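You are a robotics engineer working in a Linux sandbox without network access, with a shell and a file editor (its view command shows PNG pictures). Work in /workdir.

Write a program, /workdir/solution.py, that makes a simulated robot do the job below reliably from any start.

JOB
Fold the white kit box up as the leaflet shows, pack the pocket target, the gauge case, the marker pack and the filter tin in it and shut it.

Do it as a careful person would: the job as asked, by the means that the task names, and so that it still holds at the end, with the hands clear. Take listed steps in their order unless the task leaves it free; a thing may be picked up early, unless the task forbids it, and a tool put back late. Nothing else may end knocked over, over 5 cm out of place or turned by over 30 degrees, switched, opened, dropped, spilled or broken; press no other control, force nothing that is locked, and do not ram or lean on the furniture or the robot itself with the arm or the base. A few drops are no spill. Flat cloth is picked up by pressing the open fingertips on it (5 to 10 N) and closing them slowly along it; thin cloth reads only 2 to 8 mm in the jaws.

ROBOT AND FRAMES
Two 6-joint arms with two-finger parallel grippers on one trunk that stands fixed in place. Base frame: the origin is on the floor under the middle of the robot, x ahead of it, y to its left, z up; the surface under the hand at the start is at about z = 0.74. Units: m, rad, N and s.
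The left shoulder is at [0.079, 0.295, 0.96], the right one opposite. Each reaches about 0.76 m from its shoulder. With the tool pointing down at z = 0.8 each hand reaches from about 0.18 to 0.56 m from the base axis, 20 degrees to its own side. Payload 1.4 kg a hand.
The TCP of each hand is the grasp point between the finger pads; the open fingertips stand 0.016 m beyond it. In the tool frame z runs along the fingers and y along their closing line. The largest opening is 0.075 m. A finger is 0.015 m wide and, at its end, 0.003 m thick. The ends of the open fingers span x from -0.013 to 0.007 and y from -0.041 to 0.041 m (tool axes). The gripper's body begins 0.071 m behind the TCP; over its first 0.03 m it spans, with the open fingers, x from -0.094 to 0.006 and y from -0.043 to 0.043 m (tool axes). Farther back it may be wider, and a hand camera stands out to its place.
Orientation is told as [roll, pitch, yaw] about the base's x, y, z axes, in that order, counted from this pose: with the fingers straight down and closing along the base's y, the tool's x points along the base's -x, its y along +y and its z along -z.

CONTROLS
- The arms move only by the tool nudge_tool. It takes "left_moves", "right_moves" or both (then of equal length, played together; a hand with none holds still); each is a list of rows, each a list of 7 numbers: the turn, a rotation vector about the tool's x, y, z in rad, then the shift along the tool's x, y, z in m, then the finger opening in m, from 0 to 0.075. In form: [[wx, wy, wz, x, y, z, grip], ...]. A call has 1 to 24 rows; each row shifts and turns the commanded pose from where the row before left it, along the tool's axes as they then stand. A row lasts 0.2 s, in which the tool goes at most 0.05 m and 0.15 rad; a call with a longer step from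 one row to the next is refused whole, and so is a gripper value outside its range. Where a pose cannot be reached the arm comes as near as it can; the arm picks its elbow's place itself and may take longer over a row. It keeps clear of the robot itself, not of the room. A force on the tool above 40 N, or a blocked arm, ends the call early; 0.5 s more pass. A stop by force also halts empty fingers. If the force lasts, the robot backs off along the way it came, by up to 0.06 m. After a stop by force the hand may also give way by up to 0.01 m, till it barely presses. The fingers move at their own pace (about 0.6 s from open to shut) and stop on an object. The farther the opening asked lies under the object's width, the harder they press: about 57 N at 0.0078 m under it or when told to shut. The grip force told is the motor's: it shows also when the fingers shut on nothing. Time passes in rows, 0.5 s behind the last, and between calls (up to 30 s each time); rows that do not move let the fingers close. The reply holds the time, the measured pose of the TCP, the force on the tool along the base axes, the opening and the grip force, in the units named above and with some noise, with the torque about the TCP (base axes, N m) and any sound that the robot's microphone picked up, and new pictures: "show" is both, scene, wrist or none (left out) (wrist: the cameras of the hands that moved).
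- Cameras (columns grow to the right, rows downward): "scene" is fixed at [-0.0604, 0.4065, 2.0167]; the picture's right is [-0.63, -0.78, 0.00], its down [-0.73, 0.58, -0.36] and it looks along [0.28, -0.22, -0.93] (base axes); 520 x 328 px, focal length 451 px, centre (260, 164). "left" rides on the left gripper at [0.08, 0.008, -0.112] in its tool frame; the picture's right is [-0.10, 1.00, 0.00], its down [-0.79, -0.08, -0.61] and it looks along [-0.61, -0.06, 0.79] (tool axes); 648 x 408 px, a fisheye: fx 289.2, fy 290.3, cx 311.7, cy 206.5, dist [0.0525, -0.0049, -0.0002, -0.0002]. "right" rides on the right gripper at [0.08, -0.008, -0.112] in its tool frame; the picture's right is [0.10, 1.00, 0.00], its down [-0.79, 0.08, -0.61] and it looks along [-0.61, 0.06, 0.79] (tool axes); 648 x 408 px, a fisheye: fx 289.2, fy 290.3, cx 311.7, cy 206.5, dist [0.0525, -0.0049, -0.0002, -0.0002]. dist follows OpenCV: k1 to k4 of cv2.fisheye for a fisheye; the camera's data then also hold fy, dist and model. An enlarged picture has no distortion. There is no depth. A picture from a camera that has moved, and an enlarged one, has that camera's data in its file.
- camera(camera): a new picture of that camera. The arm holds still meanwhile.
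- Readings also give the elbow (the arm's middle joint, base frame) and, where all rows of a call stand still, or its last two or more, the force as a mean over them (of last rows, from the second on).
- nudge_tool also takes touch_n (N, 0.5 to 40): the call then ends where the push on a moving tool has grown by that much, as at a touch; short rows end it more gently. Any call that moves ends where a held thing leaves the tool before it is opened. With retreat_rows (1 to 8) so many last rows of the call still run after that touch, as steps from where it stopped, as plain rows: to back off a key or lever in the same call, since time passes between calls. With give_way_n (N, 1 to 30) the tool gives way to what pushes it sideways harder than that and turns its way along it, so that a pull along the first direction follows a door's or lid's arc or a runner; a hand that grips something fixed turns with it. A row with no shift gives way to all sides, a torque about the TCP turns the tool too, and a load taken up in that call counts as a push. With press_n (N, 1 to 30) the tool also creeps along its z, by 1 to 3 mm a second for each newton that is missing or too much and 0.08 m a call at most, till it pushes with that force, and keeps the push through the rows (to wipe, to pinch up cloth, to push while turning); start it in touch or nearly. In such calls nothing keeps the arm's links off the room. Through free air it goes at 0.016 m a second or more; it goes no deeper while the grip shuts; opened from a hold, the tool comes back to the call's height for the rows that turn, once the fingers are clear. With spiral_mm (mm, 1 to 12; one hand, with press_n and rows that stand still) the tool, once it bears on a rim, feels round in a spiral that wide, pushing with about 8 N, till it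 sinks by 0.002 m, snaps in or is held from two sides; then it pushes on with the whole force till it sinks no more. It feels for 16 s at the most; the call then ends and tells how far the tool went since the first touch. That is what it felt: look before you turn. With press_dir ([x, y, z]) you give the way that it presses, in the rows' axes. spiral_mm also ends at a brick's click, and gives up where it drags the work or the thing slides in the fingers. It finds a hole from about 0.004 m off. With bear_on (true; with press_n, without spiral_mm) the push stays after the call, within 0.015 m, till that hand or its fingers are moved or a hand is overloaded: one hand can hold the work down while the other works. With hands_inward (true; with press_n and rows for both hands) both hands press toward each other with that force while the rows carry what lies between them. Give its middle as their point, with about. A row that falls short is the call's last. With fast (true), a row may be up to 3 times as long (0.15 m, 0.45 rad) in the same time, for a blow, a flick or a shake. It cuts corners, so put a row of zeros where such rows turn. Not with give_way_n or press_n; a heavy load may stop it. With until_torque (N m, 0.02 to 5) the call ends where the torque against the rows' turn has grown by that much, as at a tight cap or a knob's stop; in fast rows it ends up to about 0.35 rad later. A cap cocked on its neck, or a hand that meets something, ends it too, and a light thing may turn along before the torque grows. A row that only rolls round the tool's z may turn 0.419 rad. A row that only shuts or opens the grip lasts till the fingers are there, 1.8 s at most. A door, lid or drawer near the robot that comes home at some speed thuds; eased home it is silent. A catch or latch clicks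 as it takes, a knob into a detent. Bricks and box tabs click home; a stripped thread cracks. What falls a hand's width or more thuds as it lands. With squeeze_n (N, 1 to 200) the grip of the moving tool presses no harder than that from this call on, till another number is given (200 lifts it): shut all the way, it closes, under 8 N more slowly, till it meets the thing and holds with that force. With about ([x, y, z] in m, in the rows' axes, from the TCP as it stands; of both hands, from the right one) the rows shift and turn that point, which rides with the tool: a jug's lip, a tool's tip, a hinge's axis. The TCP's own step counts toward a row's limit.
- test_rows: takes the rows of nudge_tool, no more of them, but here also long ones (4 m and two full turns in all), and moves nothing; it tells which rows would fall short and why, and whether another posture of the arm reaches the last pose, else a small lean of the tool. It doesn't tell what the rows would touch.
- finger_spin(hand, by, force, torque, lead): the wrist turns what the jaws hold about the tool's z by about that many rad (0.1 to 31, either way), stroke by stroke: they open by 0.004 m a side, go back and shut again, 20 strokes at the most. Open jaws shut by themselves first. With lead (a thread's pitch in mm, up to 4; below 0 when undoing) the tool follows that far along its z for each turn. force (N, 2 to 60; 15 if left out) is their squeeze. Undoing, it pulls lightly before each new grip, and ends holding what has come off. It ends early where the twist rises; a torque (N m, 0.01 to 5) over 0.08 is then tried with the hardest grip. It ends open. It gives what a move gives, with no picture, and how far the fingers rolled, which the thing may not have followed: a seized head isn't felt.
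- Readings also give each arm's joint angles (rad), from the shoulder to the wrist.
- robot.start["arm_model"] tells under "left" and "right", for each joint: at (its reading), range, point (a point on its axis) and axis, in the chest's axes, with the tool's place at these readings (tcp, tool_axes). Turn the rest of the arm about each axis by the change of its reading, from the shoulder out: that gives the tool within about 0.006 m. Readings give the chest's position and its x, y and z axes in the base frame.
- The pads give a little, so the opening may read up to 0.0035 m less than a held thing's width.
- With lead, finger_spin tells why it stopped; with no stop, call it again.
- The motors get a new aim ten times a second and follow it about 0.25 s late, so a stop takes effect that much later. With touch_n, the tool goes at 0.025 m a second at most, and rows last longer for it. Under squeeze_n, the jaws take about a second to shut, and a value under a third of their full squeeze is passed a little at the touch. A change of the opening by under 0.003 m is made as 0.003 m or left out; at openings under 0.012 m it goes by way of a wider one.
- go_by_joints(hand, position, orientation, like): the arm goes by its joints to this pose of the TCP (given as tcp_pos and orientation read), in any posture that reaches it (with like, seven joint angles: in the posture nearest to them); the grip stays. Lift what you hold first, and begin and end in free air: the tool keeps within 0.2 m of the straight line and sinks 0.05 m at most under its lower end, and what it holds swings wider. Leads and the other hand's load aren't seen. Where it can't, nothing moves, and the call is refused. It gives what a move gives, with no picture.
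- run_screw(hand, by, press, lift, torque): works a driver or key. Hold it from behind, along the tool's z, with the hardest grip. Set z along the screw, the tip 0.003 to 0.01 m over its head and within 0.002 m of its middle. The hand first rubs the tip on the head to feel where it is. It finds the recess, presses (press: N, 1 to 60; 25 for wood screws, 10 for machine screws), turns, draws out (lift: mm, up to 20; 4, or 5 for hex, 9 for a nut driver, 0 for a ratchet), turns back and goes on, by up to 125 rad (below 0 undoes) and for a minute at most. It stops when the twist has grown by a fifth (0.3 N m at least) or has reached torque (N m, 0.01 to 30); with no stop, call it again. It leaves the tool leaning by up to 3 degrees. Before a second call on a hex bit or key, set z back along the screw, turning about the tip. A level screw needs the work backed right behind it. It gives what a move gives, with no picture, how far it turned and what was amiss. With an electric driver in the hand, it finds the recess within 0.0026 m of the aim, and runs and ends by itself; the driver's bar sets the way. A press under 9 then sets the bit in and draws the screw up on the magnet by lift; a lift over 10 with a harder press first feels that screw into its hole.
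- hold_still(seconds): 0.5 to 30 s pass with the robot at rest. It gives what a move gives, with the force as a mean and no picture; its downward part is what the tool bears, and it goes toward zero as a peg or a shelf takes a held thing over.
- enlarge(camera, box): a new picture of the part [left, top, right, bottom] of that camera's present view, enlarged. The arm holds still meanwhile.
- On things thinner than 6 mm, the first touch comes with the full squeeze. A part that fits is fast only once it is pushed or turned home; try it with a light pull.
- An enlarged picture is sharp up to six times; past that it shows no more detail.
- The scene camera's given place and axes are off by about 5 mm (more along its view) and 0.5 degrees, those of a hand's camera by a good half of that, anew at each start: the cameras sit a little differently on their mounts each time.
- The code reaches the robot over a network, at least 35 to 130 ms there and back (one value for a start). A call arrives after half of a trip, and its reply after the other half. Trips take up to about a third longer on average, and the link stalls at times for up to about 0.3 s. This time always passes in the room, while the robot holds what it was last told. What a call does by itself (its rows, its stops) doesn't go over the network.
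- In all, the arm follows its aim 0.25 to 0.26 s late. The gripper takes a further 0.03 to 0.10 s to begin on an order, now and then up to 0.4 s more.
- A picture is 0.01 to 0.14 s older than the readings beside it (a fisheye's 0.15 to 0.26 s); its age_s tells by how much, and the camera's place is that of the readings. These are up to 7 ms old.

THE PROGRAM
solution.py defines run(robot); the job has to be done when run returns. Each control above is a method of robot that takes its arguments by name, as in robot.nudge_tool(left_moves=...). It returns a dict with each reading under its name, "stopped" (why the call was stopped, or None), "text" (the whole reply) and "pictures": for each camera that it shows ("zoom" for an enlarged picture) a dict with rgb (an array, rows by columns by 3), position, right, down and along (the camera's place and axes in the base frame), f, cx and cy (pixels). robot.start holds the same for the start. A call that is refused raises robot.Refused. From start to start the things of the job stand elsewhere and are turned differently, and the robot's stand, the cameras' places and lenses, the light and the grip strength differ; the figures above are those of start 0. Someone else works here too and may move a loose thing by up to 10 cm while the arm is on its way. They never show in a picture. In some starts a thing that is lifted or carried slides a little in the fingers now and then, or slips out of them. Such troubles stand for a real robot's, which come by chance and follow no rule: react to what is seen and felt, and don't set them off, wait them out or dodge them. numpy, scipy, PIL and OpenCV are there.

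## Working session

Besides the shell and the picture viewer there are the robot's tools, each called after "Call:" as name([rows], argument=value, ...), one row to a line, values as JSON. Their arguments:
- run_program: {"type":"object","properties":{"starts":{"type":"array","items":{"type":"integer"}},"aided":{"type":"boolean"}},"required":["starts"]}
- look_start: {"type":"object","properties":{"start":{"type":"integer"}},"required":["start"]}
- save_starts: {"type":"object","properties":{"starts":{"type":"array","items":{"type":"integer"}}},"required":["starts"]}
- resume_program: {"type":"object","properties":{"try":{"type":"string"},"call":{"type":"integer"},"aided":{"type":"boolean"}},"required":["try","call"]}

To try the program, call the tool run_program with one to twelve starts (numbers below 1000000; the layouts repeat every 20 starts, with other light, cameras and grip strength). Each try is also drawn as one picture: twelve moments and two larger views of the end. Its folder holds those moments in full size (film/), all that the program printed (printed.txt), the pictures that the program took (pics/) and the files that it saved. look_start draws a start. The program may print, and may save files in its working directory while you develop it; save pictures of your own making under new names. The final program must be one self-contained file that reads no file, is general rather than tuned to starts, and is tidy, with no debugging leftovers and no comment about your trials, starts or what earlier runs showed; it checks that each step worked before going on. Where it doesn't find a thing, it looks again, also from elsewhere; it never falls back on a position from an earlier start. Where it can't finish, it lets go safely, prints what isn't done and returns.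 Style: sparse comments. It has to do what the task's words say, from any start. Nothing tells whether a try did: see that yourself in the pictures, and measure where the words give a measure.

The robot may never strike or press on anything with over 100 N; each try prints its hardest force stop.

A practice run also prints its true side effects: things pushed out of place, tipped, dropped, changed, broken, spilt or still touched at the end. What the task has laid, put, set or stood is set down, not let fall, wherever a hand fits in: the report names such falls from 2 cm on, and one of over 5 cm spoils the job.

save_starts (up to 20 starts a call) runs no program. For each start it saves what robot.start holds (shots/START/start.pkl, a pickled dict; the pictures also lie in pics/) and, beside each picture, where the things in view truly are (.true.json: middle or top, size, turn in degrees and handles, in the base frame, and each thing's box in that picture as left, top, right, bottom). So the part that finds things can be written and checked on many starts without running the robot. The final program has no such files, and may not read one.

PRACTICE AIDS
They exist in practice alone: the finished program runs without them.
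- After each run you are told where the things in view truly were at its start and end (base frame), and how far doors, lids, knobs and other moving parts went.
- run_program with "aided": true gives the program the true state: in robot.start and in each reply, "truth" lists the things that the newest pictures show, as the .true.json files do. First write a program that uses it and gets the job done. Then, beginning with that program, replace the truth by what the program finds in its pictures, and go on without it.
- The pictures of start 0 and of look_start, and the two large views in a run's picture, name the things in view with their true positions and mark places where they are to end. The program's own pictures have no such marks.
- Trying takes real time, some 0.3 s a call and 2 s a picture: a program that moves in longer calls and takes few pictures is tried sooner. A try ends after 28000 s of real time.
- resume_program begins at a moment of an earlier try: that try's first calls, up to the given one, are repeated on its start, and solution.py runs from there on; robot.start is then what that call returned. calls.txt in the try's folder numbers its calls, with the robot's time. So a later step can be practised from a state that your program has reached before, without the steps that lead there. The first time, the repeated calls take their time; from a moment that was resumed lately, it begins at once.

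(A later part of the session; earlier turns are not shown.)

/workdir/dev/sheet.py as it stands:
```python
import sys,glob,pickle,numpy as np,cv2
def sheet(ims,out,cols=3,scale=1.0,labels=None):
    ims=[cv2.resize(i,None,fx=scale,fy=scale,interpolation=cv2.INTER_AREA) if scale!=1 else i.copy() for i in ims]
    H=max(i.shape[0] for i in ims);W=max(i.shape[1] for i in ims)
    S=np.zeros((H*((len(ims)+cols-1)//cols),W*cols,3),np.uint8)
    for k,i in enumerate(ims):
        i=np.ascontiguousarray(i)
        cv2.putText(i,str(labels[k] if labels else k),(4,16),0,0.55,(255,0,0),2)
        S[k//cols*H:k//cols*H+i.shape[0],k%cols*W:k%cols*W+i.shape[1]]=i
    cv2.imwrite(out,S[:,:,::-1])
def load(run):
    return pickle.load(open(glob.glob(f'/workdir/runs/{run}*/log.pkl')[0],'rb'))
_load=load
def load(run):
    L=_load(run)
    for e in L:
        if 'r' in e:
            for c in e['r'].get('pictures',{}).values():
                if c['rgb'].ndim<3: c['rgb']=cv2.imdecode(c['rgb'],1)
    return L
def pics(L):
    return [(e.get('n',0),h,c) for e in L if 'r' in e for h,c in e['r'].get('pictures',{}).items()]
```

```bash
cd /workdir/src; cat d_fold.py
```

```text
# ---------------------------------------------------------------- single folds

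class Folder(Motion):
    """The left hand's ways of bending a crease. Card springs back by nearly half, so they overbend."""

    box = None

    def lever_poses(self, box, name, edge, side):
        c, first = box.crease(name, edge), max(0.0, box[name])
        inset = min(0.011, 0.069 - c.width)
        pivot = c.point - c.out * inset + UP * HALF
        depth = (c.edge(first) - pivot) @ c.way(90 - np.degrees(2 * HALF / (c.width + inset)))

        def pose(deg, gap=0.0, down=0.0, inward=0.0, above=0.0):
            span = c.edge(deg) - pivot
            tilt = np.degrees(np.arctan2(span @ UP, span @ c.out) - np.arcsin(depth / norm(span)))
            width = np.sqrt(span @ span - depth ** 2)
            middle = pivot + c.way(tilt) * (width + max(0, gap)) / 2 + UP * above
            force = -UP * down - c.out * inward
            torque = (np.cross(pivot - middle, force) * min(1, 0.8 + (deg - first) / 15)
                      + c.axis * 0.3 * min(1, (deg - first) / 19))
            return middle, tool(-c.way(tilt + 90), side), np.clip(width + gap, 0, OPEN), wrench(force, torque)

        return pose, first, self.left.most(lambda deg: pose(deg + 6), 18, 48)

    def lever(self, name, edge, side):
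        """Stand one fingertip inside a crease, clamp the other on the flat panel's edge and tip the hand over."""
        arm, (pose, first, last) = self.left, self.lever_poses(self.box, name, edge, side)
        self.swing(arm, *pose(first, above=0.07)[:2], grip=pose(first, 0.006)[2])
        self.line(arm, [pose(first, 0.006, above=0.004)], rest=1, squeeze_n=15)
        self.line(arm, [pose(first, 0.006, 2)] * 2 + [pose(first, 0.006, 20), pose(first, 0.006, 20, 4)], rest=1)
        p, R, _, push = pose(first, 0, 20, 4)
        self.line(arm, [(p, R, 0, push)], grip=0, rest=4)
        for stroke in np.split(np.linspace(first, last, 9)[1:], 2):
            self.line(arm, [pose(deg, -1, 20, 4) for deg in stroke], turn=0.13)
        p, R, _, push = pose(last, 0, 10)
        self.line(arm, [(p, R, 0, push), (p, R, OPEN, -UP * 2)], rest=1, squeeze_n=200)
        self.line(arm, [(p - R[:, 2] * 0.02 + UP * 0.01, R), (p + UP * 0.07, tool(-UP, side))], step=0.03)

    def take(self, name, edge, side, depth=0.014):
        """Close the fingers over a half-raised panel, rising with it; gives the pinch's distance from the crease."""
        arm, c, first = self.left, self.box.crease(name, edge), min(80, self.box[name])
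        middle = c.point + c.out * c.width * cos(first) / 2
        lean = min(arm.most(lambda t: (middle + c.way(87 - t) * above, tool(-c.way(87 - t), side)),
                            0, np.clip(55 - first, 0, 25)) for above in (0, 0.05))
        held = 90 - lean
        start = min(depth, ((c.edge(first) - c.point) @ UP - 0.0035 * cos(held)) / sin(held))

        def pose(deg, hand, gap, down=3.0, out=0.0, above=0.0):
            bite = start + (depth - start) * min(1, (deg - first) / 30)
            width = (bite * sin(hand - deg) + 0.003) / cos(hand - deg)
            grip = np.clip(width + gap, 0, OPEN)
            p = c.edge(deg) - c.way(hand) * (bite - above) + c.out * out - c.way(hand - 90) * max(grip, width) / 2
            torque = c.axis * 0.3 * min(1, (deg - first) / max(20, first))
            return p, tool(-c.way(hand), side), grip, wrench(-UP * down, torque)

        p, R, grip, _ = pose(first, held, 0.02, 0, 0.008, 0.06)
        self.swing(arm, p, R, grip=grip)
        self.line(arm, [pose(first, held, 0.02, 0, 0.008, 0.002)], rest=1, squeeze_n=200)
        self.line(arm, [pose(first, held, 0.01, 2, 0.003), pose(first, held, -0.003), pose(first + 3, held, -0.006)],
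                  rest=3, loose=True)
        self.line(arm, [pose(deg, held, -0.007) for deg in np.linspace(first + 3, held, 9)[1:]]
                  + [pose(deg, deg, -0.004) for deg in np.linspace(held, 90, 4)[1:]], rest=2, loose=True)
        if arm.opening > 0.005:
            self.let_go(arm)
            return None
        off = arm.tip()[0] - c.point
        self.box = self.box.moved(self.box.pose + c.out * (off @ c.out))
        return max(off @ UP, c.width - 0.017)

    def let_go(self, arm, grip=0.05):
        p, R = arm.aim()
        self.line(arm, [(p, R, grip)], grip=grip, rest=1, loose=True)
        self.line(arm, [(p + UP * 0.05, R)])

    def carry(self, path, torque=np.zeros(3)):
        """Take the pinched card through poses (x, y, yaw, lift)."""
        arm, box = self.left, self.box
        p, R = arm.aim()
        p, R, torque = (p - box.at(0, 0)) @ box.R, box.R.T @ R, torque @ box.R
        a, waypoints = np.r_[box.pose, 0.0], []
        for b in np.array(path):
            b[2] = a[2] + wrap(b[2] - a[2])
            for f in np.linspace(0, 1, int(abs(b[2] - a[2]) / 4) + 2)[1:]:
                x, y, yaw, lift = a + f * (b - a)
                Q = about(UP, yaw)
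                waypoints.append((np.r_[x, y, TABLE + lift] + Q @ p, Q @ R, 0, wrench(UP * 0, Q @ torque)))
            a = b
        self.line(arm, waypoints, turn=0.11, rest=2)
        self.box = box.moved(a[:3])

    def overfold(self, name, edge, side, r, last):
        """Turn the pinched panel over by the wrist."""
        arm, c = self.left, self.box.crease(name, edge)

        def pose(deg, torque=0.3):
            return c.point + c.way(deg) * r, tool(-c.way(deg), side), 0, wrench(-UP * 3, c.axis * torque)

        last = arm.most(lambda deg: pose(deg + 6), 90, last)
        self.line(arm, [pose(deg) for deg in np.linspace(90, last, 7)[1:]], step=0.006, rest=3)
        self.line(arm, [pose(deg, 0.3 * (deg - 80) / (last - 80)) for deg in np.linspace(last, 90, 5)[1:]], turn=0.13)
        self.let_go(arm)

    def flatten(self, name, edge, side, r, weight, seconds=0, last=152):
        """Turn the pinched panel over, then roll onto the outer fingertip and press it down."""
        arm, c = self.left, self.box.crease(name, edge)

        def pose(deg, hand, newtons=0.0, torque=0.0, gap=-0.01):
            width = (c.width - r) * sin(deg - hand) + 0.003 * cos(deg - hand)
            finger = -c.way(hand + 90) * width / 2
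            force = newtons * (c.way(deg + 90) - c.way(deg) * np.interp(deg, (115, 150), (0.6, 0.4)))
            return (c.point + r * c.way(deg) - HALF * c.way(deg + 90) - finger, tool(-c.way(hand), side),
                    max(0, width + gap), wrench(force, c.axis * torque + np.cross(finger, force)))

        turn = arm.most(lambda deg: pose(deg + 5, deg + 5), 100, 122)
        self.line(arm, [pose(90 + f * (turn - 90), 90 + f * (turn - 90), 8 * f, 0.3 * (1 - f))
                        for f in np.linspace(0, 1, 5)[1:]], step=0.006, rest=1)
        for part in np.split(np.linspace(0, 1, 9)[1:], 2):
            self.line(arm, [pose(turn + (last - turn) * min(1, f * 1.4), turn + (100 - turn) * f ** 1.5,
                                 9 + (weight - 9) * f * f, 0, -0.003 + 0.012 * f) for f in part],
                      step=0.005, rest=2, loose=True)
        if seconds:
            self.wait(seconds)
        self.line(arm, [pose(last - 10, 95, 8, 0, 0.01), pose(120, 95, 3, 0, 0.02), pose(95, 95, 0, 0, 0.03)],
                  step=0.008, loose=True)
        p, R = arm.aim()
        self.line(arm, [(p + UP * 0.04, R)])

    def crush(self, name, edge, side, last):
        """Set the shut fingertips on a standing panel's edge, draw it over and press it down."""
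        arm, c, first, R = self.left, self.box.crease(name, edge), self.box[name], tool(-UP, side)

        def pose(deg, down, above=0.0, share=1.0):
            p = (c.point + c.width * c.way(deg) + UP * (HALF * abs(cos(deg)) + above)
                 + c.out * MM * np.clip((deg - 90) / 60, 0, 1))
            torque = min(0.3, 0.005 * (deg - first)) * share
            inward = np.clip((torque + down * c.width * cos(deg)) / (c.width * sin(deg)), 0, 0.6 * down)
            return p, R, 0, -UP * down - c.out * inward

        self.swing(arm, *pose(first, 0, 0.04)[:2], grip=0)
        self.line(arm, [pose(first, 0, 0.004)], rest=1)
        self.line(arm, [pose(first, 2), pose(first + 3, 5)], rest=1)
        self.line(arm, [pose(deg, np.interp(deg, (90, 120, 140), (6, 8, 12)))
                        for deg in np.linspace(first + 3, 140, 9)[1:]], step=0.005, rest=2)
        for down in (20, 26, 30, 30, 30):
            deg = 180 - np.degrees(np.arcsin(np.clip(((arm.tip()[0] - c.point) @ UP - 0.0013) / c.width, 0, 1)))
            if deg > last:
                break
            self.line(arm, [pose(deg + 1, down)], step=0.005, rest=10)
        self.line(arm, [pose(deg, 12), pose(140, 7, 0, 0.7), pose(120, 5, 0, 0.4), pose(100, 3, 0, 0.1),
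                        pose(92, 0, 0, 0)], step=0.006)
        self.line(arm, [(arm.aim()[0] + UP * 0.04, R)])

    def swing_ear(self, name, last, seconds, depth=0.014):
        """Take an ear by its faces and swing it about its upright crease."""
        arm, box = self.left, self.box
        side, end = 1 if name[-1] == 'R' else -1, -1 if name[0] == 'f' else 1
        corner, first, wall = box.at(side * 91.5, end * 83.2, 1.5), box[name], box['side' + name[-1]]

        def turned(leaning, deg):
            return about(box.way(0, -side), leaning - 90) @ about(UP, side * end * deg)

        def pose(deg, leaning, grip=0.0, torque=0.0, above=0.001):
            Q, R = turned(leaning, deg), turned(stand, max(deg, least)) @ tool(-UP, box.way(0, -side * end))
            top = corner + Q @ (box.way(0, end) * 0.039 + UP * 0.0456)
            p = top + (R[:, 2] - Q @ UP / cos(leaning - stand)) * depth / 2 - R[:, 2] * above
            return p, R, grip, wrench(UP * 0, UP * side * end * torque)

        for least, stand in [(a, b) for a in (-90, -15, 0, 15, 30) for b in np.linspace(min(wall, 90), 90, 4)]:
            if arm.reaches(pose(first, wall, above=0.06)) and arm.reaches(pose(first, wall)):
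                break
        grip = 0.045 if first < 60 else 0.025
        self.swing(arm, *pose(first, wall, above=0.06)[:2], grip=grip)
        self.line(arm, [pose(first, wall, grip, above=0)], rest=1)
        held = max(first, least) + 5
        self.line(arm, [pose(first, wall, 0.025, above=0), pose(held + 10, wall, 0.02, above=0),
                        pose(held + 3, (wall + stand) / 2, 0.008, above=0), pose(held, stand)],
                  step=0.008, rest=2, loose=True)
        self.line(arm, [pose(deg, stand, 0, 0.08 * np.sign(last - held)) for deg in np.linspace(held, last, 16)[1:]],
                  turn=0.14, rest=3)
        self.wait(seconds)
        self.line(arm, [pose(deg, stand) for deg in np.linspace(last, 88, 6)[1:]], turn=0.14)
        self.let_go(arm, 0.03)

    def raise_front(self, X, r):
        """Pull the front wall up by the pinched inner wall."""
        box = self.box

        def pose(front, total, inward, down, torque):
            p, R = box.bent(front=front, top=(total - front) / 2, inner=(total - front) / 2).on('inner', X, -139 - r / MM)
            return p, tool(R[:, 1], box.way(1, 0)), 0, wrench(box.way(0, inward, -down), box.way(-torque, 0))

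        for stage in ((0, 100, 5, 2, 0.35), (15, 115, 7, 2, 0.35), (35, 132, 7, 2, 0.3), (60, 145, 6, 2, 0.1)):
            self.line(self.left, [pose(*stage)], step=0.006)
        self.line(self.left, [pose(88, 146, 6, 2, 0)], step=0.006, rest=8)
        self.line(self.left, [pose(70, 125, 3, 1, 0), pose(50, 95, 0, 0, 0)], step=0.008)
        self.let_go(self.left)

    def roll_in(self, X=55):
        """Push the inner wall over and down with one fingertip, then clamp the double wall."""
        arm, box = self.left, self.box
        front, roll = box['front'], box['roll']

        def pose(front, total, tilt, grip, inward, down, gap=0.0):
            top = np.interp(total, (50, 130, 180), (0, 15, 90))
            p, _ = box.bent(front=front, top=top, inner=total - top).on('inner', X, -179.5, -3.5 - gap)
            finger, force = box.way(0, cos(tilt), sin(tilt)) * grip / 2, box.way(0, inward, -down)
            return (p - finger, tool(box.way(0, sin(tilt), -cos(tilt)), box.way(1, 0)), grip,
                    wrench(force, np.cross(finger, force)))

        p, R, grip, _ = pose(front, roll, 20, 0.05, 0, 0, 10)
        self.swing(arm, p + UP * 0.04, R, grip=grip)
        self.line(arm, [(p, R)], rest=1)
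        for f, total, *rest in ((front + 8, roll + 8, 20, 0.05, 1.5, 1), (70, roll + 12, 20, 0.05, 2, 3),
                                (86, roll + 22, 20, 0.05, 1, 6), (88, 90, 15, 0.05, -1, 9), (88, 110, 10, 0.05, -2.5, 11),
                                (88, 130, 5, 0.045, -4, 11), (88, 145, 0, 0.04, -5, 9)):
            front, roll = max(front, f), max(roll, min(total, 145))
            self.line(arm, [pose(front, roll, *rest)], step=0.006, rest=1)
        for grip, Z, down in ((0.03, 26, 8), (0.022, 25, 6), (0.014, 24, 6), (0, 23, 6)):
            self.line(arm, [(box.at(X, -83.2, Z), tool(-UP, box.way(1, 0)), grip, -UP * down)],
                      step=0.003, rest=3, loose=True)

    def seat_tabs(self, X=58):
        """With the fingers round the double wall, lean the hand on its top till the tabs click."""
        arm, box = self.left, self.box

        def pose(lean, down, grip, Z=17):
            return (box.at(X, -83.2, Z), tool(box.way(sin(lean), 0, -cos(lean)), box.way(1, 0)), grip,
                    wrench(-UP * down, np.cross(box.way(-0.13, 0), -UP * down)))

        self.heard = ''
        self.line(arm, [pose(0, 0, 0.012), pose(21, 0, 0.012)], step=0.004, rest=2, loose=True)
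        for down, grip in ((10, 0.012), (20, 0.012), (25, 0.012), (29, 0.012), (29, 0.009), (32, 0.009), (32, 0.013)):
            self.line(arm, [pose(22, down, grip)], step=0.004, rest=2, loose=True)
            if self.heard.count('click') > 1:
                break
        self.line(arm, [pose(22, 0, 0.012), pose(10, 0, 0.03), pose(0, 0, 0.04), pose(0, 0, 0.04, 80)], loose=True)

    def lift_lid(self, last=96):
        """Pinch the lid's flap and swing lid and back wall up about the back crease."""
        arm, box = self.left, self.box

        def pose(back, flap, grip=0.0, torque=0.0, pull=0.0, above=0.0):
            p, R = box.bent(back=back, lid=0, flap=flap).on('flap', 0, 321.7 + above)
            force = box.way(0, -sin(back), cos(back)) * torque / 0.21 + box.way(0, cos(back), sin(back)) * pull
            return p, about(R[:, 2], 32) @ tool(-R[:, 1], box.way(-1, 0)), grip, force

        first, flap = box['back'], np.clip(box['flap'], 45, 80)
        self.swing(arm, *pose(first, flap, above=55)[:2], grip=0.035)
        self.line(arm, [pose(first, flap, 0.035), pose(first, flap + 5, 0.012)], rest=1)
        self.line(arm, [pose(first, flap + 5)], grip=0, rest=3)
        self.line(arm, [pose(deg, 80 - 55 * deg / last, 0, 0.2, 4) for deg in np.linspace(first, last, 13)], rest=1)
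        self.wait(8)
        self.line(arm, [pose(deg, 80 - 55 * deg / last) for deg in np.linspace(last, last * 0.55, 4)[1:]], rest=1)
        p, R = arm.aim()
        self.line(arm, [(p, R, 0.05)], grip=0.05, rest=1)
        self.line(arm, [(p - R[:, 2] * 0.04, R)])
```

```bash
cd /workdir/src; cat e_job.py
```

```text
# ---------------------------------------------------------------- the job

# Where each good goes, in box coordinates; a lane stays free for a finger to hold the base down.
PLACES = {'pocket target': (-38, 36), 'gauge case': (38, 36), 'marker pack': (-50, -28), 'filter tin': (50, -28)}
LEFT, NEAR = np.array([0.0, 1, 0]), np.array([-1.0, 0, 0])


class Job(Folder):

    looked = None

    def repeat(self, what, times, step, *arguments):
        """Call a step, which looks and acts, until it finds its work done."""
        for _ in range(times):
            try:
                if step(*arguments):
                    return
            except Fault as fault:
                self.recover(fault)
        raise Unfinished(what)

    def recover(self, fault):
        for arm in self.arms:
            for _ in range(3):
                try:
                    if arm.tip()[0][2] < TABLE + 0.1:
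                        if arm.grip < arm.opening + 0.002 and not arm.push.any():
                            self.set_grip(arm, min(OPEN, arm.opening + 0.02), loose=True, squeeze_n=200)
                        self.rise(arm)
                    break
                except Fault:
                    continue

    def park(self, arm):
        if arm.tip()[0][2] < TABLE + 0.09 or arm.push.any():
            self.rise(arm)
        self.swing(arm, np.array([0.28, -0.25, 0.93] if arm is self.right else [0.3, 0.5, 0.97]), DOWN)

    def hold(self, X, Y, force):
        """Keep the card down with the right hand."""
        if not self.right.push.any():
            p = self.box.at(X, Y, 3)
            self.press(self.right, p, self.right.upright(p, 25), force)

    # -- looking

    def view(self, arm, tip=None, R=None, grip=OPEN):
        if tip is not None:
            self.swing(arm, tip, R, grip=grip, rest=1, show='wrist')
        state = arm.state()
        view = View(self.reply['pictures'][arm.name], *arm.camera(state, arm.errors))
        view.arm, view.state = arm, state
        return view

    def views(self, arm, X, Y):
        height = max(0.15, self.box.rim()[0][:, 2].max() - TABLE + 0.05)
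        views, target = [], self.box.at(X, Y) + UP * height
        for spin in (0, 75, -75):
            p = target - (spin == 0) * 0.04 * unit((target - arm.base) * [1, 1, 0])
            try:
                views.append(self.view(arm, p, arm.upright(p, 0, spin)))
            except Fault:
                if arm.adrift:
                    raise
        return views

    def look(self, arm, X, Y, *creases):
        """Measure the box and these creases from above a point of it, unless that has just been done."""
        if self.looked != (self.reply['time_s'], arm.name, X, Y):
            self.box = self.estimate(self.views(arm, X, Y), creases)
            self.looked = self.reply['time_s'], arm.name, X, Y
        return self.box

    def learn(self, view, shots, spans):
        """Add a view of the flat blank to an arm's calibration."""
        arm, box = view.arm, self.box
        fit = Fit([view], box, spans, 1e-5, {}, (0.02, 0.06))
        if fit.hit.sum() < max(80, 0.7 * fit.seen.sum()):
            return False
        Q = np.kron(np.eye(2), box.R)
        covariance = Q.T @ fit.covariance[3:, 3:] @ Q + np.diag(np.repeat([0.0005, 0.0015], 3) ** 2)
        shots.append((view.state, (view.eye - box.at(0, 0)) @ box.R, box.R.T @ view.axes,
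                      np.linalg.inv(np.linalg.cholesky(covariance))))
        self.box = box.moved(calibrate(arm, shots, box.pose, fixed=arm is self.right))
        return True

    def find(self, arm, places, seen):
        """Look down from these places till the flat blank shows; gives the arm's first calibration shots."""
        shots, known = [], self.box
        for x, y in places:
            p = np.array([x, y, 0.96])
            view = self.view(arm, p, arm.upright(p))
            seen.append(view)
            self.box = find_blank(view)[1]
            fit = Fit([view], self.box, (25, 15, 8, 4), 1e-5, {}, (0.02, 0.06))
            if fit.hit.sum() > max(150, 0.8 * fit.seen.sum()):
                if arm is self.right:
                    Q = known.R @ self.box.R.T
                    view.eye, view.axes = known.at(0, 0) + Q @ (view.eye - self.box.at(0, 0)), Q @ view.axes
                    self.box = known
                if self.learn(view, shots, (4, 3)):
                    return shots
        raise Unfinished('the flat box is not to be seen')

    def calibrate(self, arm, shots, seen, centre):
        for k, (dx, dy, z, lean, sway, spin) in enumerate((
                (0, 0.03, 0.13, 0, 0, 0), (-0.06, 0.06, 0.06, 0, 0, -80), (0.06, 0.02, 0.06, 20, 0, -70),
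                (-0.06, 0.1, 0.07, 0, 20, 80), (0.04, 0.11, 0.06, 15, -20, 70), (0, -0.06, 0.07, 30, 0, 0),
                (0.04, 0.12, 0.06, 10, 15, 0))):
            p = np.array([centre[0] + dx, centre[1] + dy, TABLE + z])
            R = arm.facing(p, lean, spin, sway)
            if arm.reaches((p, R)):
                seen.append(self.view(arm, p, R, OPEN * (k % 2 == 0)))
                self.learn(seen[-1], shots, (40, 25, 15, 8, 4, 3) if len(shots) < 3 else (15, 8, 4, 3))
        if len(shots) < 5:
            raise Unfinished('the flat box is not seen well enough')
        self.rise(arm, 0.15)

    def survey(self):
        """Find the blank, calibrate both arms on it and map the free part of the mat."""
        left, right, seen = self.left, self.right, []
        self.park(right)
        shots = self.find(left, ((0.34, 0.2), (0.42, 0.25), (0.3, 0.35), (0.38, 0.05)), seen)
        x, y = self.box.pose[:2]
        self.calibrate(left, shots, seen, (np.clip(x, 0.36, 0.44), np.clip(y, 0.16, 0.3)))
        for p in np.array([(0.42, 0.3, 0.95), (0.4, 0.55, 0.95), (0.25, 0.5, 0.97)]):
            seen.append(self.view(left, p, left.upright(p, 10 * (p[0] > 0.3))))
        shots = self.find(right, ((0.36, -0.1), (0.42, 0), (0.3, -0.2)), seen)
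        self.calibrate(right, shots, seen, (np.clip(x, 0.36, 0.42), np.clip(y - 0.2, -0.05, 0.02)))
        seen.append(self.view(right, np.array([0.28, -0.25, 0.93]), DOWN))
        self.map_table(seen)

    def map_table(self, views):
        free = self.box.cuts(self.box.at(0, 0, 5000), GROUND.reshape(-1, 3)).reshape(GROUND.shape[:2])
        mat = np.zeros_like(free)
        for view in views:
            view.eye, view.axes = view.arm.camera(view.state, view.arm.errors)
            mat |= view.shows(narrow(view.mat, 3), GROUND) & (np.linalg.norm(GROUND - view.eye, axis=-1) < 0.55)
        x, y = GROUND[:, 0, 0], GROUND[0, :, 1]
        self.table_edge = np.percentile(x[mat[:, (y > 0.3) & (y < 0.6)].argmax(0)], 20)
        free = narrow(widen(free | mat, 5), 5) | (x < self.table_edge + 0.02)[:, None]
        self.room = distance_transform_edt(free) * CELL

    def crowding(self, box):
        """By how much the card comes too near to other things, or its base to the table's edge."""
        cells = (box.rim()[0][::4, :2] - GROUND[0, 0, :2]) / CELL
        room = map_coordinates(self.room, cells.T, order=1, mode='nearest').min()
        return max(0, 0.025 - room) + max(0, self.table_edge + 0.1 - box.pose[0])

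    def spot(self, y, yaw):
        """The free place nearest to where the arms work best."""
        def cost(pose):
            return 2 * abs(pose[0] - 0.385) + pose[1] + 20 * self.crowding(self.box.moved(pose))
        return np.array(min(((x, y + dy, yaw) for x in np.arange(0.355, 0.44, 0.01)
                             for dy in np.arange(0, 0.13, 0.01)), key=cost))

    # -- sides and ears

    def grip_on(self, name):
        """Where on a side's edge the hand works best, its camera's side, and how far it can lever there."""
        best, s, flat = (None, None, 0), 1 if name == 'sideR' else -1, self.box.bent(**{name: 0})
        for Y in (-10, -55, 35):
            for side in (self.box.way(0, -1), self.box.way(0, 1)):
                edge = (s * 139, Y)
                pose, first, last = self.lever_poses(flat, name, edge, side)
                ready = self.left.reaches(pose(first)) and self.left.reaches(pose(first, above=0.07))
                on_table = self.box.at(s * 80, Y)[0] > self.table_edge + 0.01
                if ready and on_table and min(last, 39) > best[2]:
                    best = edge, side, min(last, 39)
        return best

    def bring_near(self):
        """Push a far blank toward the robot by its far edge."""
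        arm, box = self.left, self.look(self.left, 0, 0)
        if max(self.grip_on(name)[2] for name in ('sideL', 'sideR')) >= 33:
            return True
        R = tool(box.way(-sin(30), 0, -cos(30)), box.way(1, 0))
        p, way = box.at(-150, 60, 2), box.way(1, 0)
        self.swing(arm, p + (UP + way * 0.6) * 0.07, R, grip=OPEN)
        self.line(arm, [(p + UP * 0.004, R), (p, R, OPEN, -UP * 3)], step=0.015, rest=1)
        far = np.clip(box.pose[0] - 0.43, 0.03, 0.12)
        self.line(arm, [(p + way * far, R, OPEN, way * 2 - UP * 3)], step=0.008, rest=1)
        self.line(arm, [(p + way * (far - 0.005) + UP * 0.005, R)])
        self.box = box.moved(box.pose + way * (far - 0.008))
        self.rise(arm)

    def placed(self, distance, degrees):
        off = self.box.pose - self.work
        return norm(off[:2]) < distance and abs(wrap(off[2])) < degrees

    def place(self, wall):
        """Carry the box to its working place by a standing side."""
        arm, box = self.left, self.look(self.left, 0, 0, wall)
        if self.placed(0.015, 5):
            return True
        c = box.crease(wall, (139 if wall == 'sideR' else -139, 45))
        p, R = c.point + c.way(box[wall]) * 0.0265, tool(-UP, box.way(0, 1))
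        if not (arm.reaches((p, R)) and arm.reaches((p + UP * 0.06, R))):
            R = tool(-UP, box.way(0, -1))
        path = [(*pose, 0.005) for pose in (box.pose, *self.turn_path(), self.work)]
        self.swing(arm, p + UP * 0.06, R, grip=0.04)
        self.line(arm, [(p, R)], rest=1)
        self.set_grip(arm, 0, rest=3, squeeze_n=200)
        self.carry(path + [(*self.work, 0)])
        self.let_go(arm)

    def side(self, name):
        box = self.look(self.left, 0, 0, name, 'fear' + name[-1], 'bear' + name[-1])
        placed = self.placed(0.06, 12)
        if box[name] > 85:
            return True
        edge, side, _ = self.grip_on(name)
        if edge is None:
            raise Unfinished('a side is out of reach')
        if box[name] < 10:
            self.lever(name, edge, side)
        elif box[name] > 72 and placed:
            self.crush(name, edge, NEAR, 156)
        elif r := self.take(name, edge, side):
            if not self.placed(0.015, 5):
                self.carry([(*self.work, 0)], self.left.push[3:] * 0.7)
                side = self.box.R @ box.R.T @ side
            self.flatten(name, edge, side, r, 20, 8)

    def sides(self):
        self.repeat('the flat box is out of reach', 4, self.bring_near)
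        self.work = self.spot(0.32, 180)
        for name in sorted(('sideL', 'sideR'), key=lambda name: -self.grip_on(name)[2]):
            self.repeat('a side does not stand', 12, self.side, name)
            self.repeat('the box does not stay in place', 4, self.place, name)

    def ear(self, name):
        self.hold(0, 316, 9)
        angle = self.look(self.left, 0, -40 if name[0] == 'f' else 20, name, 'side' + name[-1])[name]
        if 83 < angle < 100:
            return True
        self.swing_ear(name, *((68, 1) if angle > 90 else (155, 8) if angle < 60 else (162, 8)))

    def ears(self):
        for name in ('fearL', 'fearR', 'bearR', 'bearL'):
            self.repeat('an ear does not stay in', 5, self.ear, name)

    # -- the front wall

    def front(self):
        self.hold(0, 316, 9)
        box, edge = self.look(self.left, 0, -90, 'front', 'top', 'inner'), (15, -187.1)
        if box['roll'] > 165 and box['front'] > 82:
            return True
        if box['front'] > 30:
            self.roll_in()
            self.seat_tabs()
        elif box['roll'] < 12:
            self.lever('roll', edge, box.way(1, 0))
        elif r := self.take('roll', edge, box.way(1, 0)):
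            self.raise_front(edge[0], r)

    def front_wall(self):
        self.repeat('the tabs of the front wall are not in', 12, self.front)
        self.park(self.right)

    # -- the lid

    def turn_path(self):
        """Poses that turn the box about its middle, with the lid passing the robot's side."""
        if abs(wrap(self.box.pose[2] - self.work[2])) < 45:
            return []
        yaws = np.linspace(self.box.pose[2] % 360, 0, 9)

        def poses(x, y):
            return [(x + 0.118 * sin(yaw) - 0.04 * sin(yaw), y - 0.118 * cos(yaw), yaw) for yaw in yaws]

        def cost(centre):
            crowding = max(self.crowding(self.box.moved(pose)) for pose in poses(*centre))
            return 2 * abs(centre[0] - 0.375) + centre[1] + 20 * crowding

        return poses(*min(((x, y) for x in np.arange(0.345, 0.43, 0.015) for y in np.arange(0.36, 0.5, 0.03)), key=cost))

    def turn_round(self):
        self.work = self.spot(0.07, 0)
        self.repeat('the box is not turned round', 4, self.place, 'sideR')

    def tuck(self, name, edge, side, low, high):
        """Crease a wing or the flap of the lid till it rests between two angles."""
        angle = self.look(self.left, 0, 240, name)[name]
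        if low < angle < high:
            return True
        if angle < 10:
            self.lever(name, edge, side)
        elif r := self.take(name, edge, side):
            if name == 'flap':
                self.overfold(name, edge, side, r, 128)
            else:
                self.flatten(name, edge, side, r, 10, 8 * (angle > 70))

    def lid_creases(self):
        for name, X in (('wingR', 126.4), ('wingL', -126.4)):
            self.repeat('a wing does not stand', 10, self.tuck, name, (X, 230), self.box.way(0, 1), 88, 110)
        self.repeat('the flap does not stand', 10, self.tuck, 'flap', (0, 335.8), self.box.way(-1, 0), 55, 110)

    def back(self):
        if self.look(self.left, 0, 200, 'back', 'lid', 'flap')['back'] > 28:
            return True
        self.hold(0, 0, 12)
        self.lift_lid()

    def back_wall(self):
        self.repeat('the back wall is not up', 4, self.back)
        self.park(self.right)
        self.park(self.left)

    # -- packing

    def put(self, name):
        arm, R = self.right, about(LEFT, -20) @ DOWN
        p = self.spy(name)
        if np.abs(self.box.local(p)[:2]).max() < 80:
            return True
        self.view(arm, p + UP * 0.13, R)
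        for _ in range(4):
            p = self.spy(name)
            p[2] = 0.749
            self.line(arm, [(p + UP * 0.06, R, 0.06)], rest=1, show='wrist')
            self.line(arm, [(p + UP * 0.025, R, 0.06)], rest=1, show='wrist')
            if norm((self.spy(name) - p)[:2]) < 0.003:
                break
        self.line(arm, [(p, R)], rest=1)
        self.set_grip(arm, 0, rest=5, squeeze_n=20)
        q, Q = self.box.at(*PLACES[name], 8.5), self.box.R @ R
        self.line(arm, [(p + UP * 0.065, R)], step=0.025, rest=1, show='wrist')
        self.line(arm, [(q + UP * 0.065, Q)], step=0.025, rest=1, show='wrist')
        self.line(arm, [(q + UP * 0.01, Q), (q, Q)], step=0.025, rest=2)
        self.set_grip(arm, arm.opening + 0.012)
        self.line(arm, [(q + UP * 0.075, Q)], squeeze_n=200)
        self.look(arm, 0, -20)

    def pack(self):
        self.look(self.right, 0, -20)
        for name in PLACES:
            self.repeat(f'the {name} is not in the box', 5, self.put, name)

    # -- shutting

    def leaning(self, toward_lid, toward_robot):
        R = tool(self.box.way(0, -sin(toward_lid), -cos(toward_lid)), self.box.way(-1, 0))
        return about(R[:, 1] * np.sign(np.cross(R[:, 1], R[:, 2]) @ self.box.way(1, 0)), toward_robot) @ R

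    def on_lid(self, deg, S=135, newtons=1.2, gap=0.0):
        """The left fingertip on the lid's outer face, S from its crease, with the lid at this slope."""
        back = min(deg, 90)
        off = 27 * np.tan(np.radians(max(0, 67 - deg))) + np.interp(deg, (100, 150), (5, 3)) + gap
        p, R = self.box.bent(back=back, lid=deg - back).on('lid', 0, 134.7 + S, -off)
        return p, self.leaning(np.interp(deg, (100, 160), (35, 25)), 25), 0, R[:, 2] * newtons

    def lower_lid(self):
        left, right, box = self.left, self.right, self.box
        first = box['back'] + box['lid']
        self.press(right, box.at(-8, -3), self.leaning(-42, 10), 10)
        p, R, *_ = self.on_lid(first, gap=25)
        self.swing(left, p + box.way(0, 0.02, 0.03), R, grip=0)
        self.line(left, [self.on_lid(first, newtons=0, gap=15)], rest=1)
        self.line(left, [self.on_lid(deg) for deg in np.linspace(first, 120, 12)], rest=1)
        p, R = right.tip()[0], right.aim()[1]
        self.line(right, [(p, R, 0, -UP * 2), (box.at(0, -30, 45), R), (box.at(0, -60, 70), R), (box.at(0, -150, 85), R)])
        self.swing(right, box.at(0, -150, 86), self.leaning(-30, 15))
        self.line(left, [self.on_lid(deg, S, 160 / S) for deg, S in ((130, 130), (140, 120), (150, 110), (160, 110))],
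                  step=0.01, rest=1)

    def tuck_flap(self):
        """Push the flap in past the front wall with the right fingertip while the left lowers the lid."""
        left, right, box, R = self.left, self.right, self.box, self.leaning(-30, 15)
        self.line(right, [(box.at(0, -120, 86), R)], rest=1)
        lead, sink = np.zeros(3), 0.0
        for deg, down, Y, Z, inward, times in ((160, 1.5, -94, 82, 1, 1), (160, 2, -84, 78, 3, 1), (160, 2.5, -76, 75, 4.5, 1),
                                               (160, 2.5, -71, 74, 5, 5), (164, 2.5, -73, 63, 5, 3),
                                               (168, 2.5, -75, 53, 5, 3), (173, 5, -78, 53, 4, 1)):
            p, Q, _, force = self.on_lid(deg, 110, down)
            for _ in range(times):
                self.play({left: left.plan([(p + UP * sink, Q, 0, force - box.way(0, 0.35 * inward))], step=0.004, rest=1),
                           right: right.plan([(box.at(0, Y, Z) + lead, R, 0, box.way(0, inward))], step=0.006, rest=1)})
                miss = box.at(0, Y, Z) - right.tip()[0]
                lead, sink = lead + miss * [0.8, 0.8, 0.6], sink + 0.6 * (p - left.tip()[0])[2]
                if norm(miss) < 0.003:
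                    break
        self.line(right, [(box.at(0, -82, 58), R), (box.at(0, -125, 75), R)])
        for deg, down in ((177, 5), (180, 7)):
            self.line(left, [self.on_lid(deg, 110, down)], step=0.004, rest=2)

    def lid(self):
        box = self.look(self.right, 0, -20, 'back', 'lid', 'flap')
        if box['back'] + box['lid'] > 172:
            return True
        self.lower_lid()
        self.tuck_flap()
        self.rise(self.left)
        self.park(self.left)

    def shut(self):
        self.repeat('the lid is not shut', 2, self.lid)
        self.park(self.right)

    STEPS = (survey, sides, ears, front_wall, turn_round, lid_creases, back_wall, pack, shut)


def run(robot):
    job = Job(robot)
    try:
        for step in job.STEPS:
            step(job)
    except (Fault, Unfinished) as trouble:
        job.recover(trouble)
        print('Not done:', trouble)
```

```bash
cd /workdir/dev; cat mk2.py ov.py sm.sh new.py; ls; ls ../runs | tail -20
```

```text
# mk2.py [final] [truth=1] [upto=step] [from=run:step] [exp=file]
import sys,glob,base64,re
A=dict((a.split('=')+[1])[:2] for a in sys.argv[1:]); src='\n\n'.join(open(f).read() for f in sorted(glob.glob('/workdir/src/*.py')))
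if 'final' not in A:
    if 'from' in A:
        run,step=A.pop('from').split(':'); d=glob.glob(f'/workdir/runs/{run}*')[0]; A['after']=step
        A['state']=base64.b64encode(open(f'{d}/state_{step}.pkl','rb').read()).decode()
        print(d.split('/')[-1],re.findall(f'== saved {step} at call (\\d+)',open(d+'/say.txt').read()))
    src+=open('/workdir/dev/ov.py').read()+(open(f'/workdir/dev/{A["exp"]}.py').read() if 'exp' in A else '')+f'\nCFG={A!r}\n'
open('/workdir/solution.py','w').write(src); compile(src,'s','exec')


# ======== development overlay
import pickle,sys,base64,traceback,time,zlib
LOG=[]
SHORT={'right side':'sideR','left side':'sideL','right front ear':'fearR','left front ear':'fearL','right back ear':'bearR','left back ear':'bearL','front wall':'front','wall top':'top','inner wall':'inner','back wall':'back','lid':'lid','lid flap':'flap','right lid wing':'wingR','left lid wing':'wingL'}
GOODN=('pocket target','gauge case','marker pack','filter tin')
def say(*a): LOG.append(dict(tag='say',t=' '.join(str(np.round(x,1)) if isinstance(x,(np.ndarray,float)) else str(x) for x in a)))
def I(v): return '['+' '.join(f'{x:.0f}' for x in v)+']'
def felt(a):
    p,R,P,A=a.chain.forward(a.q); lag=a.friction(a.q)
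    return np.linalg.lstsq(np.cross(A,p+R@TIP-P)/(STIFFNESS*lag)[:,None],(a.asked-a.q)/lag-a.lead,rcond=None)[0]
class Spy:
    def __init__(s,robot): s._r=robot; s.start=robot.start; s.Refused=robot.Refused; s.n=0
    def __getattr__(s,name):
        def f(**k):
            r=getattr(s._r,name)(**k); s.n+=1
            return r
        return f
def where():
    f=sys._getframe(2); out=[]
    while f:
        if f.f_code.co_name not in ('call','play','line','repeat','run','<module>','look','estimate','<lambda>','views','main') and 'solution' in f.f_code.co_filename: out.append(f.f_code.co_name)
        f=f.f_back
    return '.'.join(out[:2][::-1])
class Dev(Job):
    T=None
    def note_truth(s,r):
        if s.T is None: s.T=dict(ang={},goods={},box=None,boff=np.zeros(3),tilt=0)
        T=s.T; ch=[]
        for t in r.get('truth',[]):
            k=SHORT.get(t['name'][14:])
            if k and 'now' in t:
                if abs(t['now']-T.setdefault('shown',{}).get(k,0))>1.5: T['shown'][k]=t['now']; ch.append(f'{k}={t["now"]:.0f}')
                T['ang'][k]=t['now']
            elif t['name']=='white kit box':
                b=np.r_[t['centre'][:2],t['yaw']]
                if T['box'] is None or norm((b-T.get('sb',b))[:2])>.0015 or abs(wrap(b[2]-T.get('sb',b)[2]))>1.5 or abs(t.get('tilt',0)-T['tilt'])>1: ch.append(f'BOX{I(b*[1e3,1e3,1])}'+(f't{t["tilt"]}' if t.get('tilt') else '')); T['sb']=b
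                T['box']=b; T['tilt']=t.get('tilt',0)
            elif t['name'] in GOODN:
                g=np.r_[t['centre'],t.get('yaw',0),t.get('tilt',0)]; o=T['goods'].get(t['name'])
                if o is not None and norm((g-o)[:3])>.002: ch.append(t['name'][:5]+I(g*[1e3,1e3,1e3,1,1]))
                T['goods'][t['name']]=g
        return ' '.join(ch)
    def call(s,control,**k):
        try: r=Job.call(s,control,**k)
        except Fault as e: say('REFUSED',control,e); raise
        s.pend=(where(),[a for a in s.arms if a.name+'_moves' in k],s.note_truth(r),control)
        if control!='nudge_tool': s.trace()
        return r
    def trace(s):
        if not getattr(s,'pend',None): return
        w,arms,ch,control=s.pend; s.pend=None; r=s.reply; b=s.box or Box([0,0,0]); t=f'  {s.robot.n} {w}'
        for a in arms:
            (p,R),(q,Q)=a.tip(),a.aim(); t+=f' {a.name[0].upper()}{I(b.local(p))} e{I((p-q)@b.R/MM)} F{I(felt(a)@b.R)} o{a.opening/MM:.1f}/{a.squeeze:.0f}'
        bad=r['stopped'] or next((x for x in r['text'].split('\n') if 'out of reach' in x),'')
        say(t,ch,r.get('heard') or '',('!! '+bad[:150]) if bad else '')
    def play(s,*a,**k):
        try: Job.play(s,*a,**k)
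        finally: s.trace()
    def recover(s,fault):
        say('FAULT',s.robot.n,where(),str(fault)[:200],[f.name for f in traceback.extract_tb(fault.__traceback__)][1:5]); Job.recover(s,fault)
    def view(s,arm,*a,**k):
        v=Job.view(s,arm,*a,**k); c=s.reply['pictures'][arm.name]
        v.id=len(LOG); LOG.append(dict(tag='view',n=s.robot.n,where=where(),arm=arm.name,pic={**c,'rgb':cv2.imencode('.jpg',c['rgb'],[cv2.IMWRITE_JPEG_QUALITY,95])[1]},eye=v.eye,axes=v.axes,tip=arm.tip(),opening=arm.opening,T=pickle.loads(pickle.dumps(s.T))))
        return v
    def true_box(s): return Box(s.T['box']+s.T['boff'],s.T['ang'])
    def estimate(s,views,*a,**k):
        e=dict(tag='look',n=s.robot.n,where=where(),ids=[v.id for v in views],args=a,kw=k,prior=(s.box.pose,s.box.angles),T=pickle.loads(pickle.dumps(s.T))); LOG.append(e)
        aided=s.T['box'] is not None
        if CFG.get('truth'): b=s.true_box(); msg=''
        else:
            t0=time.time(); b=Job.estimate(s,views,*a,**k); msg=f'{time.time()-t0:.1f}s'
            if aided:
                t=s.true_box(); d=b.pose-t.pose; d[2]=wrap(d[2])
                msg+=f' ERR {I(d*[1e3,1e3,1])} '+' '.join(f'{n}{b[n]-t[n]:+.0f}' for n in NAMES[1:] if abs(b[n]-t[n])>3)
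        e['got']=(b.pose,b.angles)
        say('look',s.robot.n,e['where'],I(b.pose*[1e3,1e3,1]),' '.join(f'{n}={b[n]:.0f}' for n in NAMES[1:] if abs(b[n]-s.box[n])>2.5),msg)
        return b
    def spy(s,name):
        if 'pictures' in s.reply and 'right' in s.reply['pictures']: s.view(s.right)
        return s.T['goods'][name][:3].copy()
    def map_table(s,views):
        Job.map_table(s,views)
        if s.T['box'] is not None: s.T['boff']=s.box.pose-s.T['box']; s.T['boff'][2]=wrap(s.T['boff'][2])
        LOG.append(dict(tag='map',room=s.room,box=s.box.pose)); say('edge',s.table_edge*1e3,'boff',s.T['boff']*[1e3,1e3,1])
    def save(s,name):
        d={k:v for k,v in s.__dict__.items() if k not in('robot','reply','arms','left','right','box','pend')}
        d['box']=(s.box.pose,s.box.angles); d['n']=s.robot.n
        d['arms']=[({k:v for k,v in a.__dict__.items() if k!='chain'},a.chain.__dict__) for a in s.arms]
        open(f'state_{name}.pkl','wb').write(zlib.compress(pickle.dumps(d))); say('== saved',name,'at call',s.robot.n,f't={s.reply["time_s"]:.0f}')
def restore(blob,spy):
    d=pickle.loads(zlib.decompress(blob)); s=Dev.__new__(Dev); s.robot=spy; s.reply=spy.start; spy.n=d.pop('n'); arms=[]
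    for ad,cd in d.pop('arms'):
        a=Arm.__new__(Arm); a.__dict__.update(ad); a.chain=Chain.__new__(Chain); a.chain.__dict__.update(cd); arms.append(a)
    s.__dict__.update(d); s.box=Box(*s.box); s.arms=tuple(arms); s.left,s.right=arms
    return s
def run(robot):
    np.set_printoptions(suppress=True); spy=Spy(robot); names=[f.__name__ for f in Job.STEPS]
    if CFG.get('state'): s=restore(base64.b64decode(CFG['state']),spy)
    else: s=Dev(spy); s.note_truth(robot.start)
    try:
        if 'main' in globals() and CFG.get('state'): main(s)
        else:
            for n in names[names.index(CFG['after'])+1 if CFG.get('after') else 0:names.index(CFG.get('upto','shut'))+1]:
                getattr(s,n)(); s.save(n)
            if 'main' in globals(): main(s)
        say('END ok',' '.join(f'{k}={v:.0f}' for k,v in s.T['ang'].items()))
    except (Fault,Unfinished) as e:
        say('END FAILED',s.robot.n,repr(e)[:200],[f.name for f in traceback.extract_tb(e.__traceback__)][1:6])
        s.recover(e); print('Not done:',e)
    except Exception: say('END CRASH',traceback.format_exc()[-700:])
    pickle.dump(LOG,open('log.pkl','wb')); open('say.txt','w').write('\n'.join(e['t'] for e in LOG if e['tag']=='say')+'\n')
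#!/bin/bash
# sm.sh N : summary of the last N runs
date +%T; for d in $(ls -d /workdir/runs/* | tail -${1:-1}); do echo "## $(basename $d)"; grep -E "${2:-^[^ ]|!!}" $d/say.txt | cut -c1-${3:-210}; done
from sheet import *
import json,time
for f in ('a_geom','b_see','c_arm'): exec(compile(open(f'/workdir/src/{f}.py').read(),f,'exec'))
np.set_printoptions(suppress=True,linewidth=200,precision=2)
def draw(view,box,scale=1.5,img=None):
    im=cv2.resize((view.rgb-2).clip(0,255).astype('u1') if img is None else img,None,fx=scale,fy=scale,interpolation=cv2.INTER_CUBIC)
    P,o,uv,ac,g=view.edges(box); off,clear,seen=view.steps(uv,ac,3)
    for p,c,s,f in zip(uv,clear,seen,off):
        cv2.circle(im,tuple(np.round(((p+.5)*scale-.5)*16).astype(int)),16,(0,0,255) if not s else (0,200,0) if c and abs(f)<1.2 else (255,0,0),-1,cv2.LINE_AA,4)
    return im
arm.py
base.py
c1.py
c2.py
c3.py
d1.py
dbg.py
dry.py
e1.py
e2.py
e3.py
fit006.pkl
head.py
job.py
kin.py
last.sh
lib.py
map.npy
mk.py
mk2.py
model.py
move.py
move_old.py
new.py
off.py
ov.py
pin.py
py
sheet.py
show.py
sm.sh
t1.py
t10.py
t11.py
t12.py
t13.py
t2.py
t3.py
t4.py
t5.py
t6.py
t7.py
t8.py
t9.py
track.py
txt.py
x1.py
x2.py
x3.py
x4.py
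x5.py
x6.py
x7.py
x8.py
x_body.py
xl.py
y1.py
y2.py
y3.py
y4.py
y5.py
y6.py
y7.py
y8.py
y9.py
z1.py
z2.py
z3.py
073_start13
074_start13
075_start13
076_start13
077_start13
078_start13
079_start13
080_start13
081_start13
082_start13
083_start13
084_start13
085_start13
086_start13
087_start13
088_start13
089_start13
090_start0
090_start13
090_start5
```

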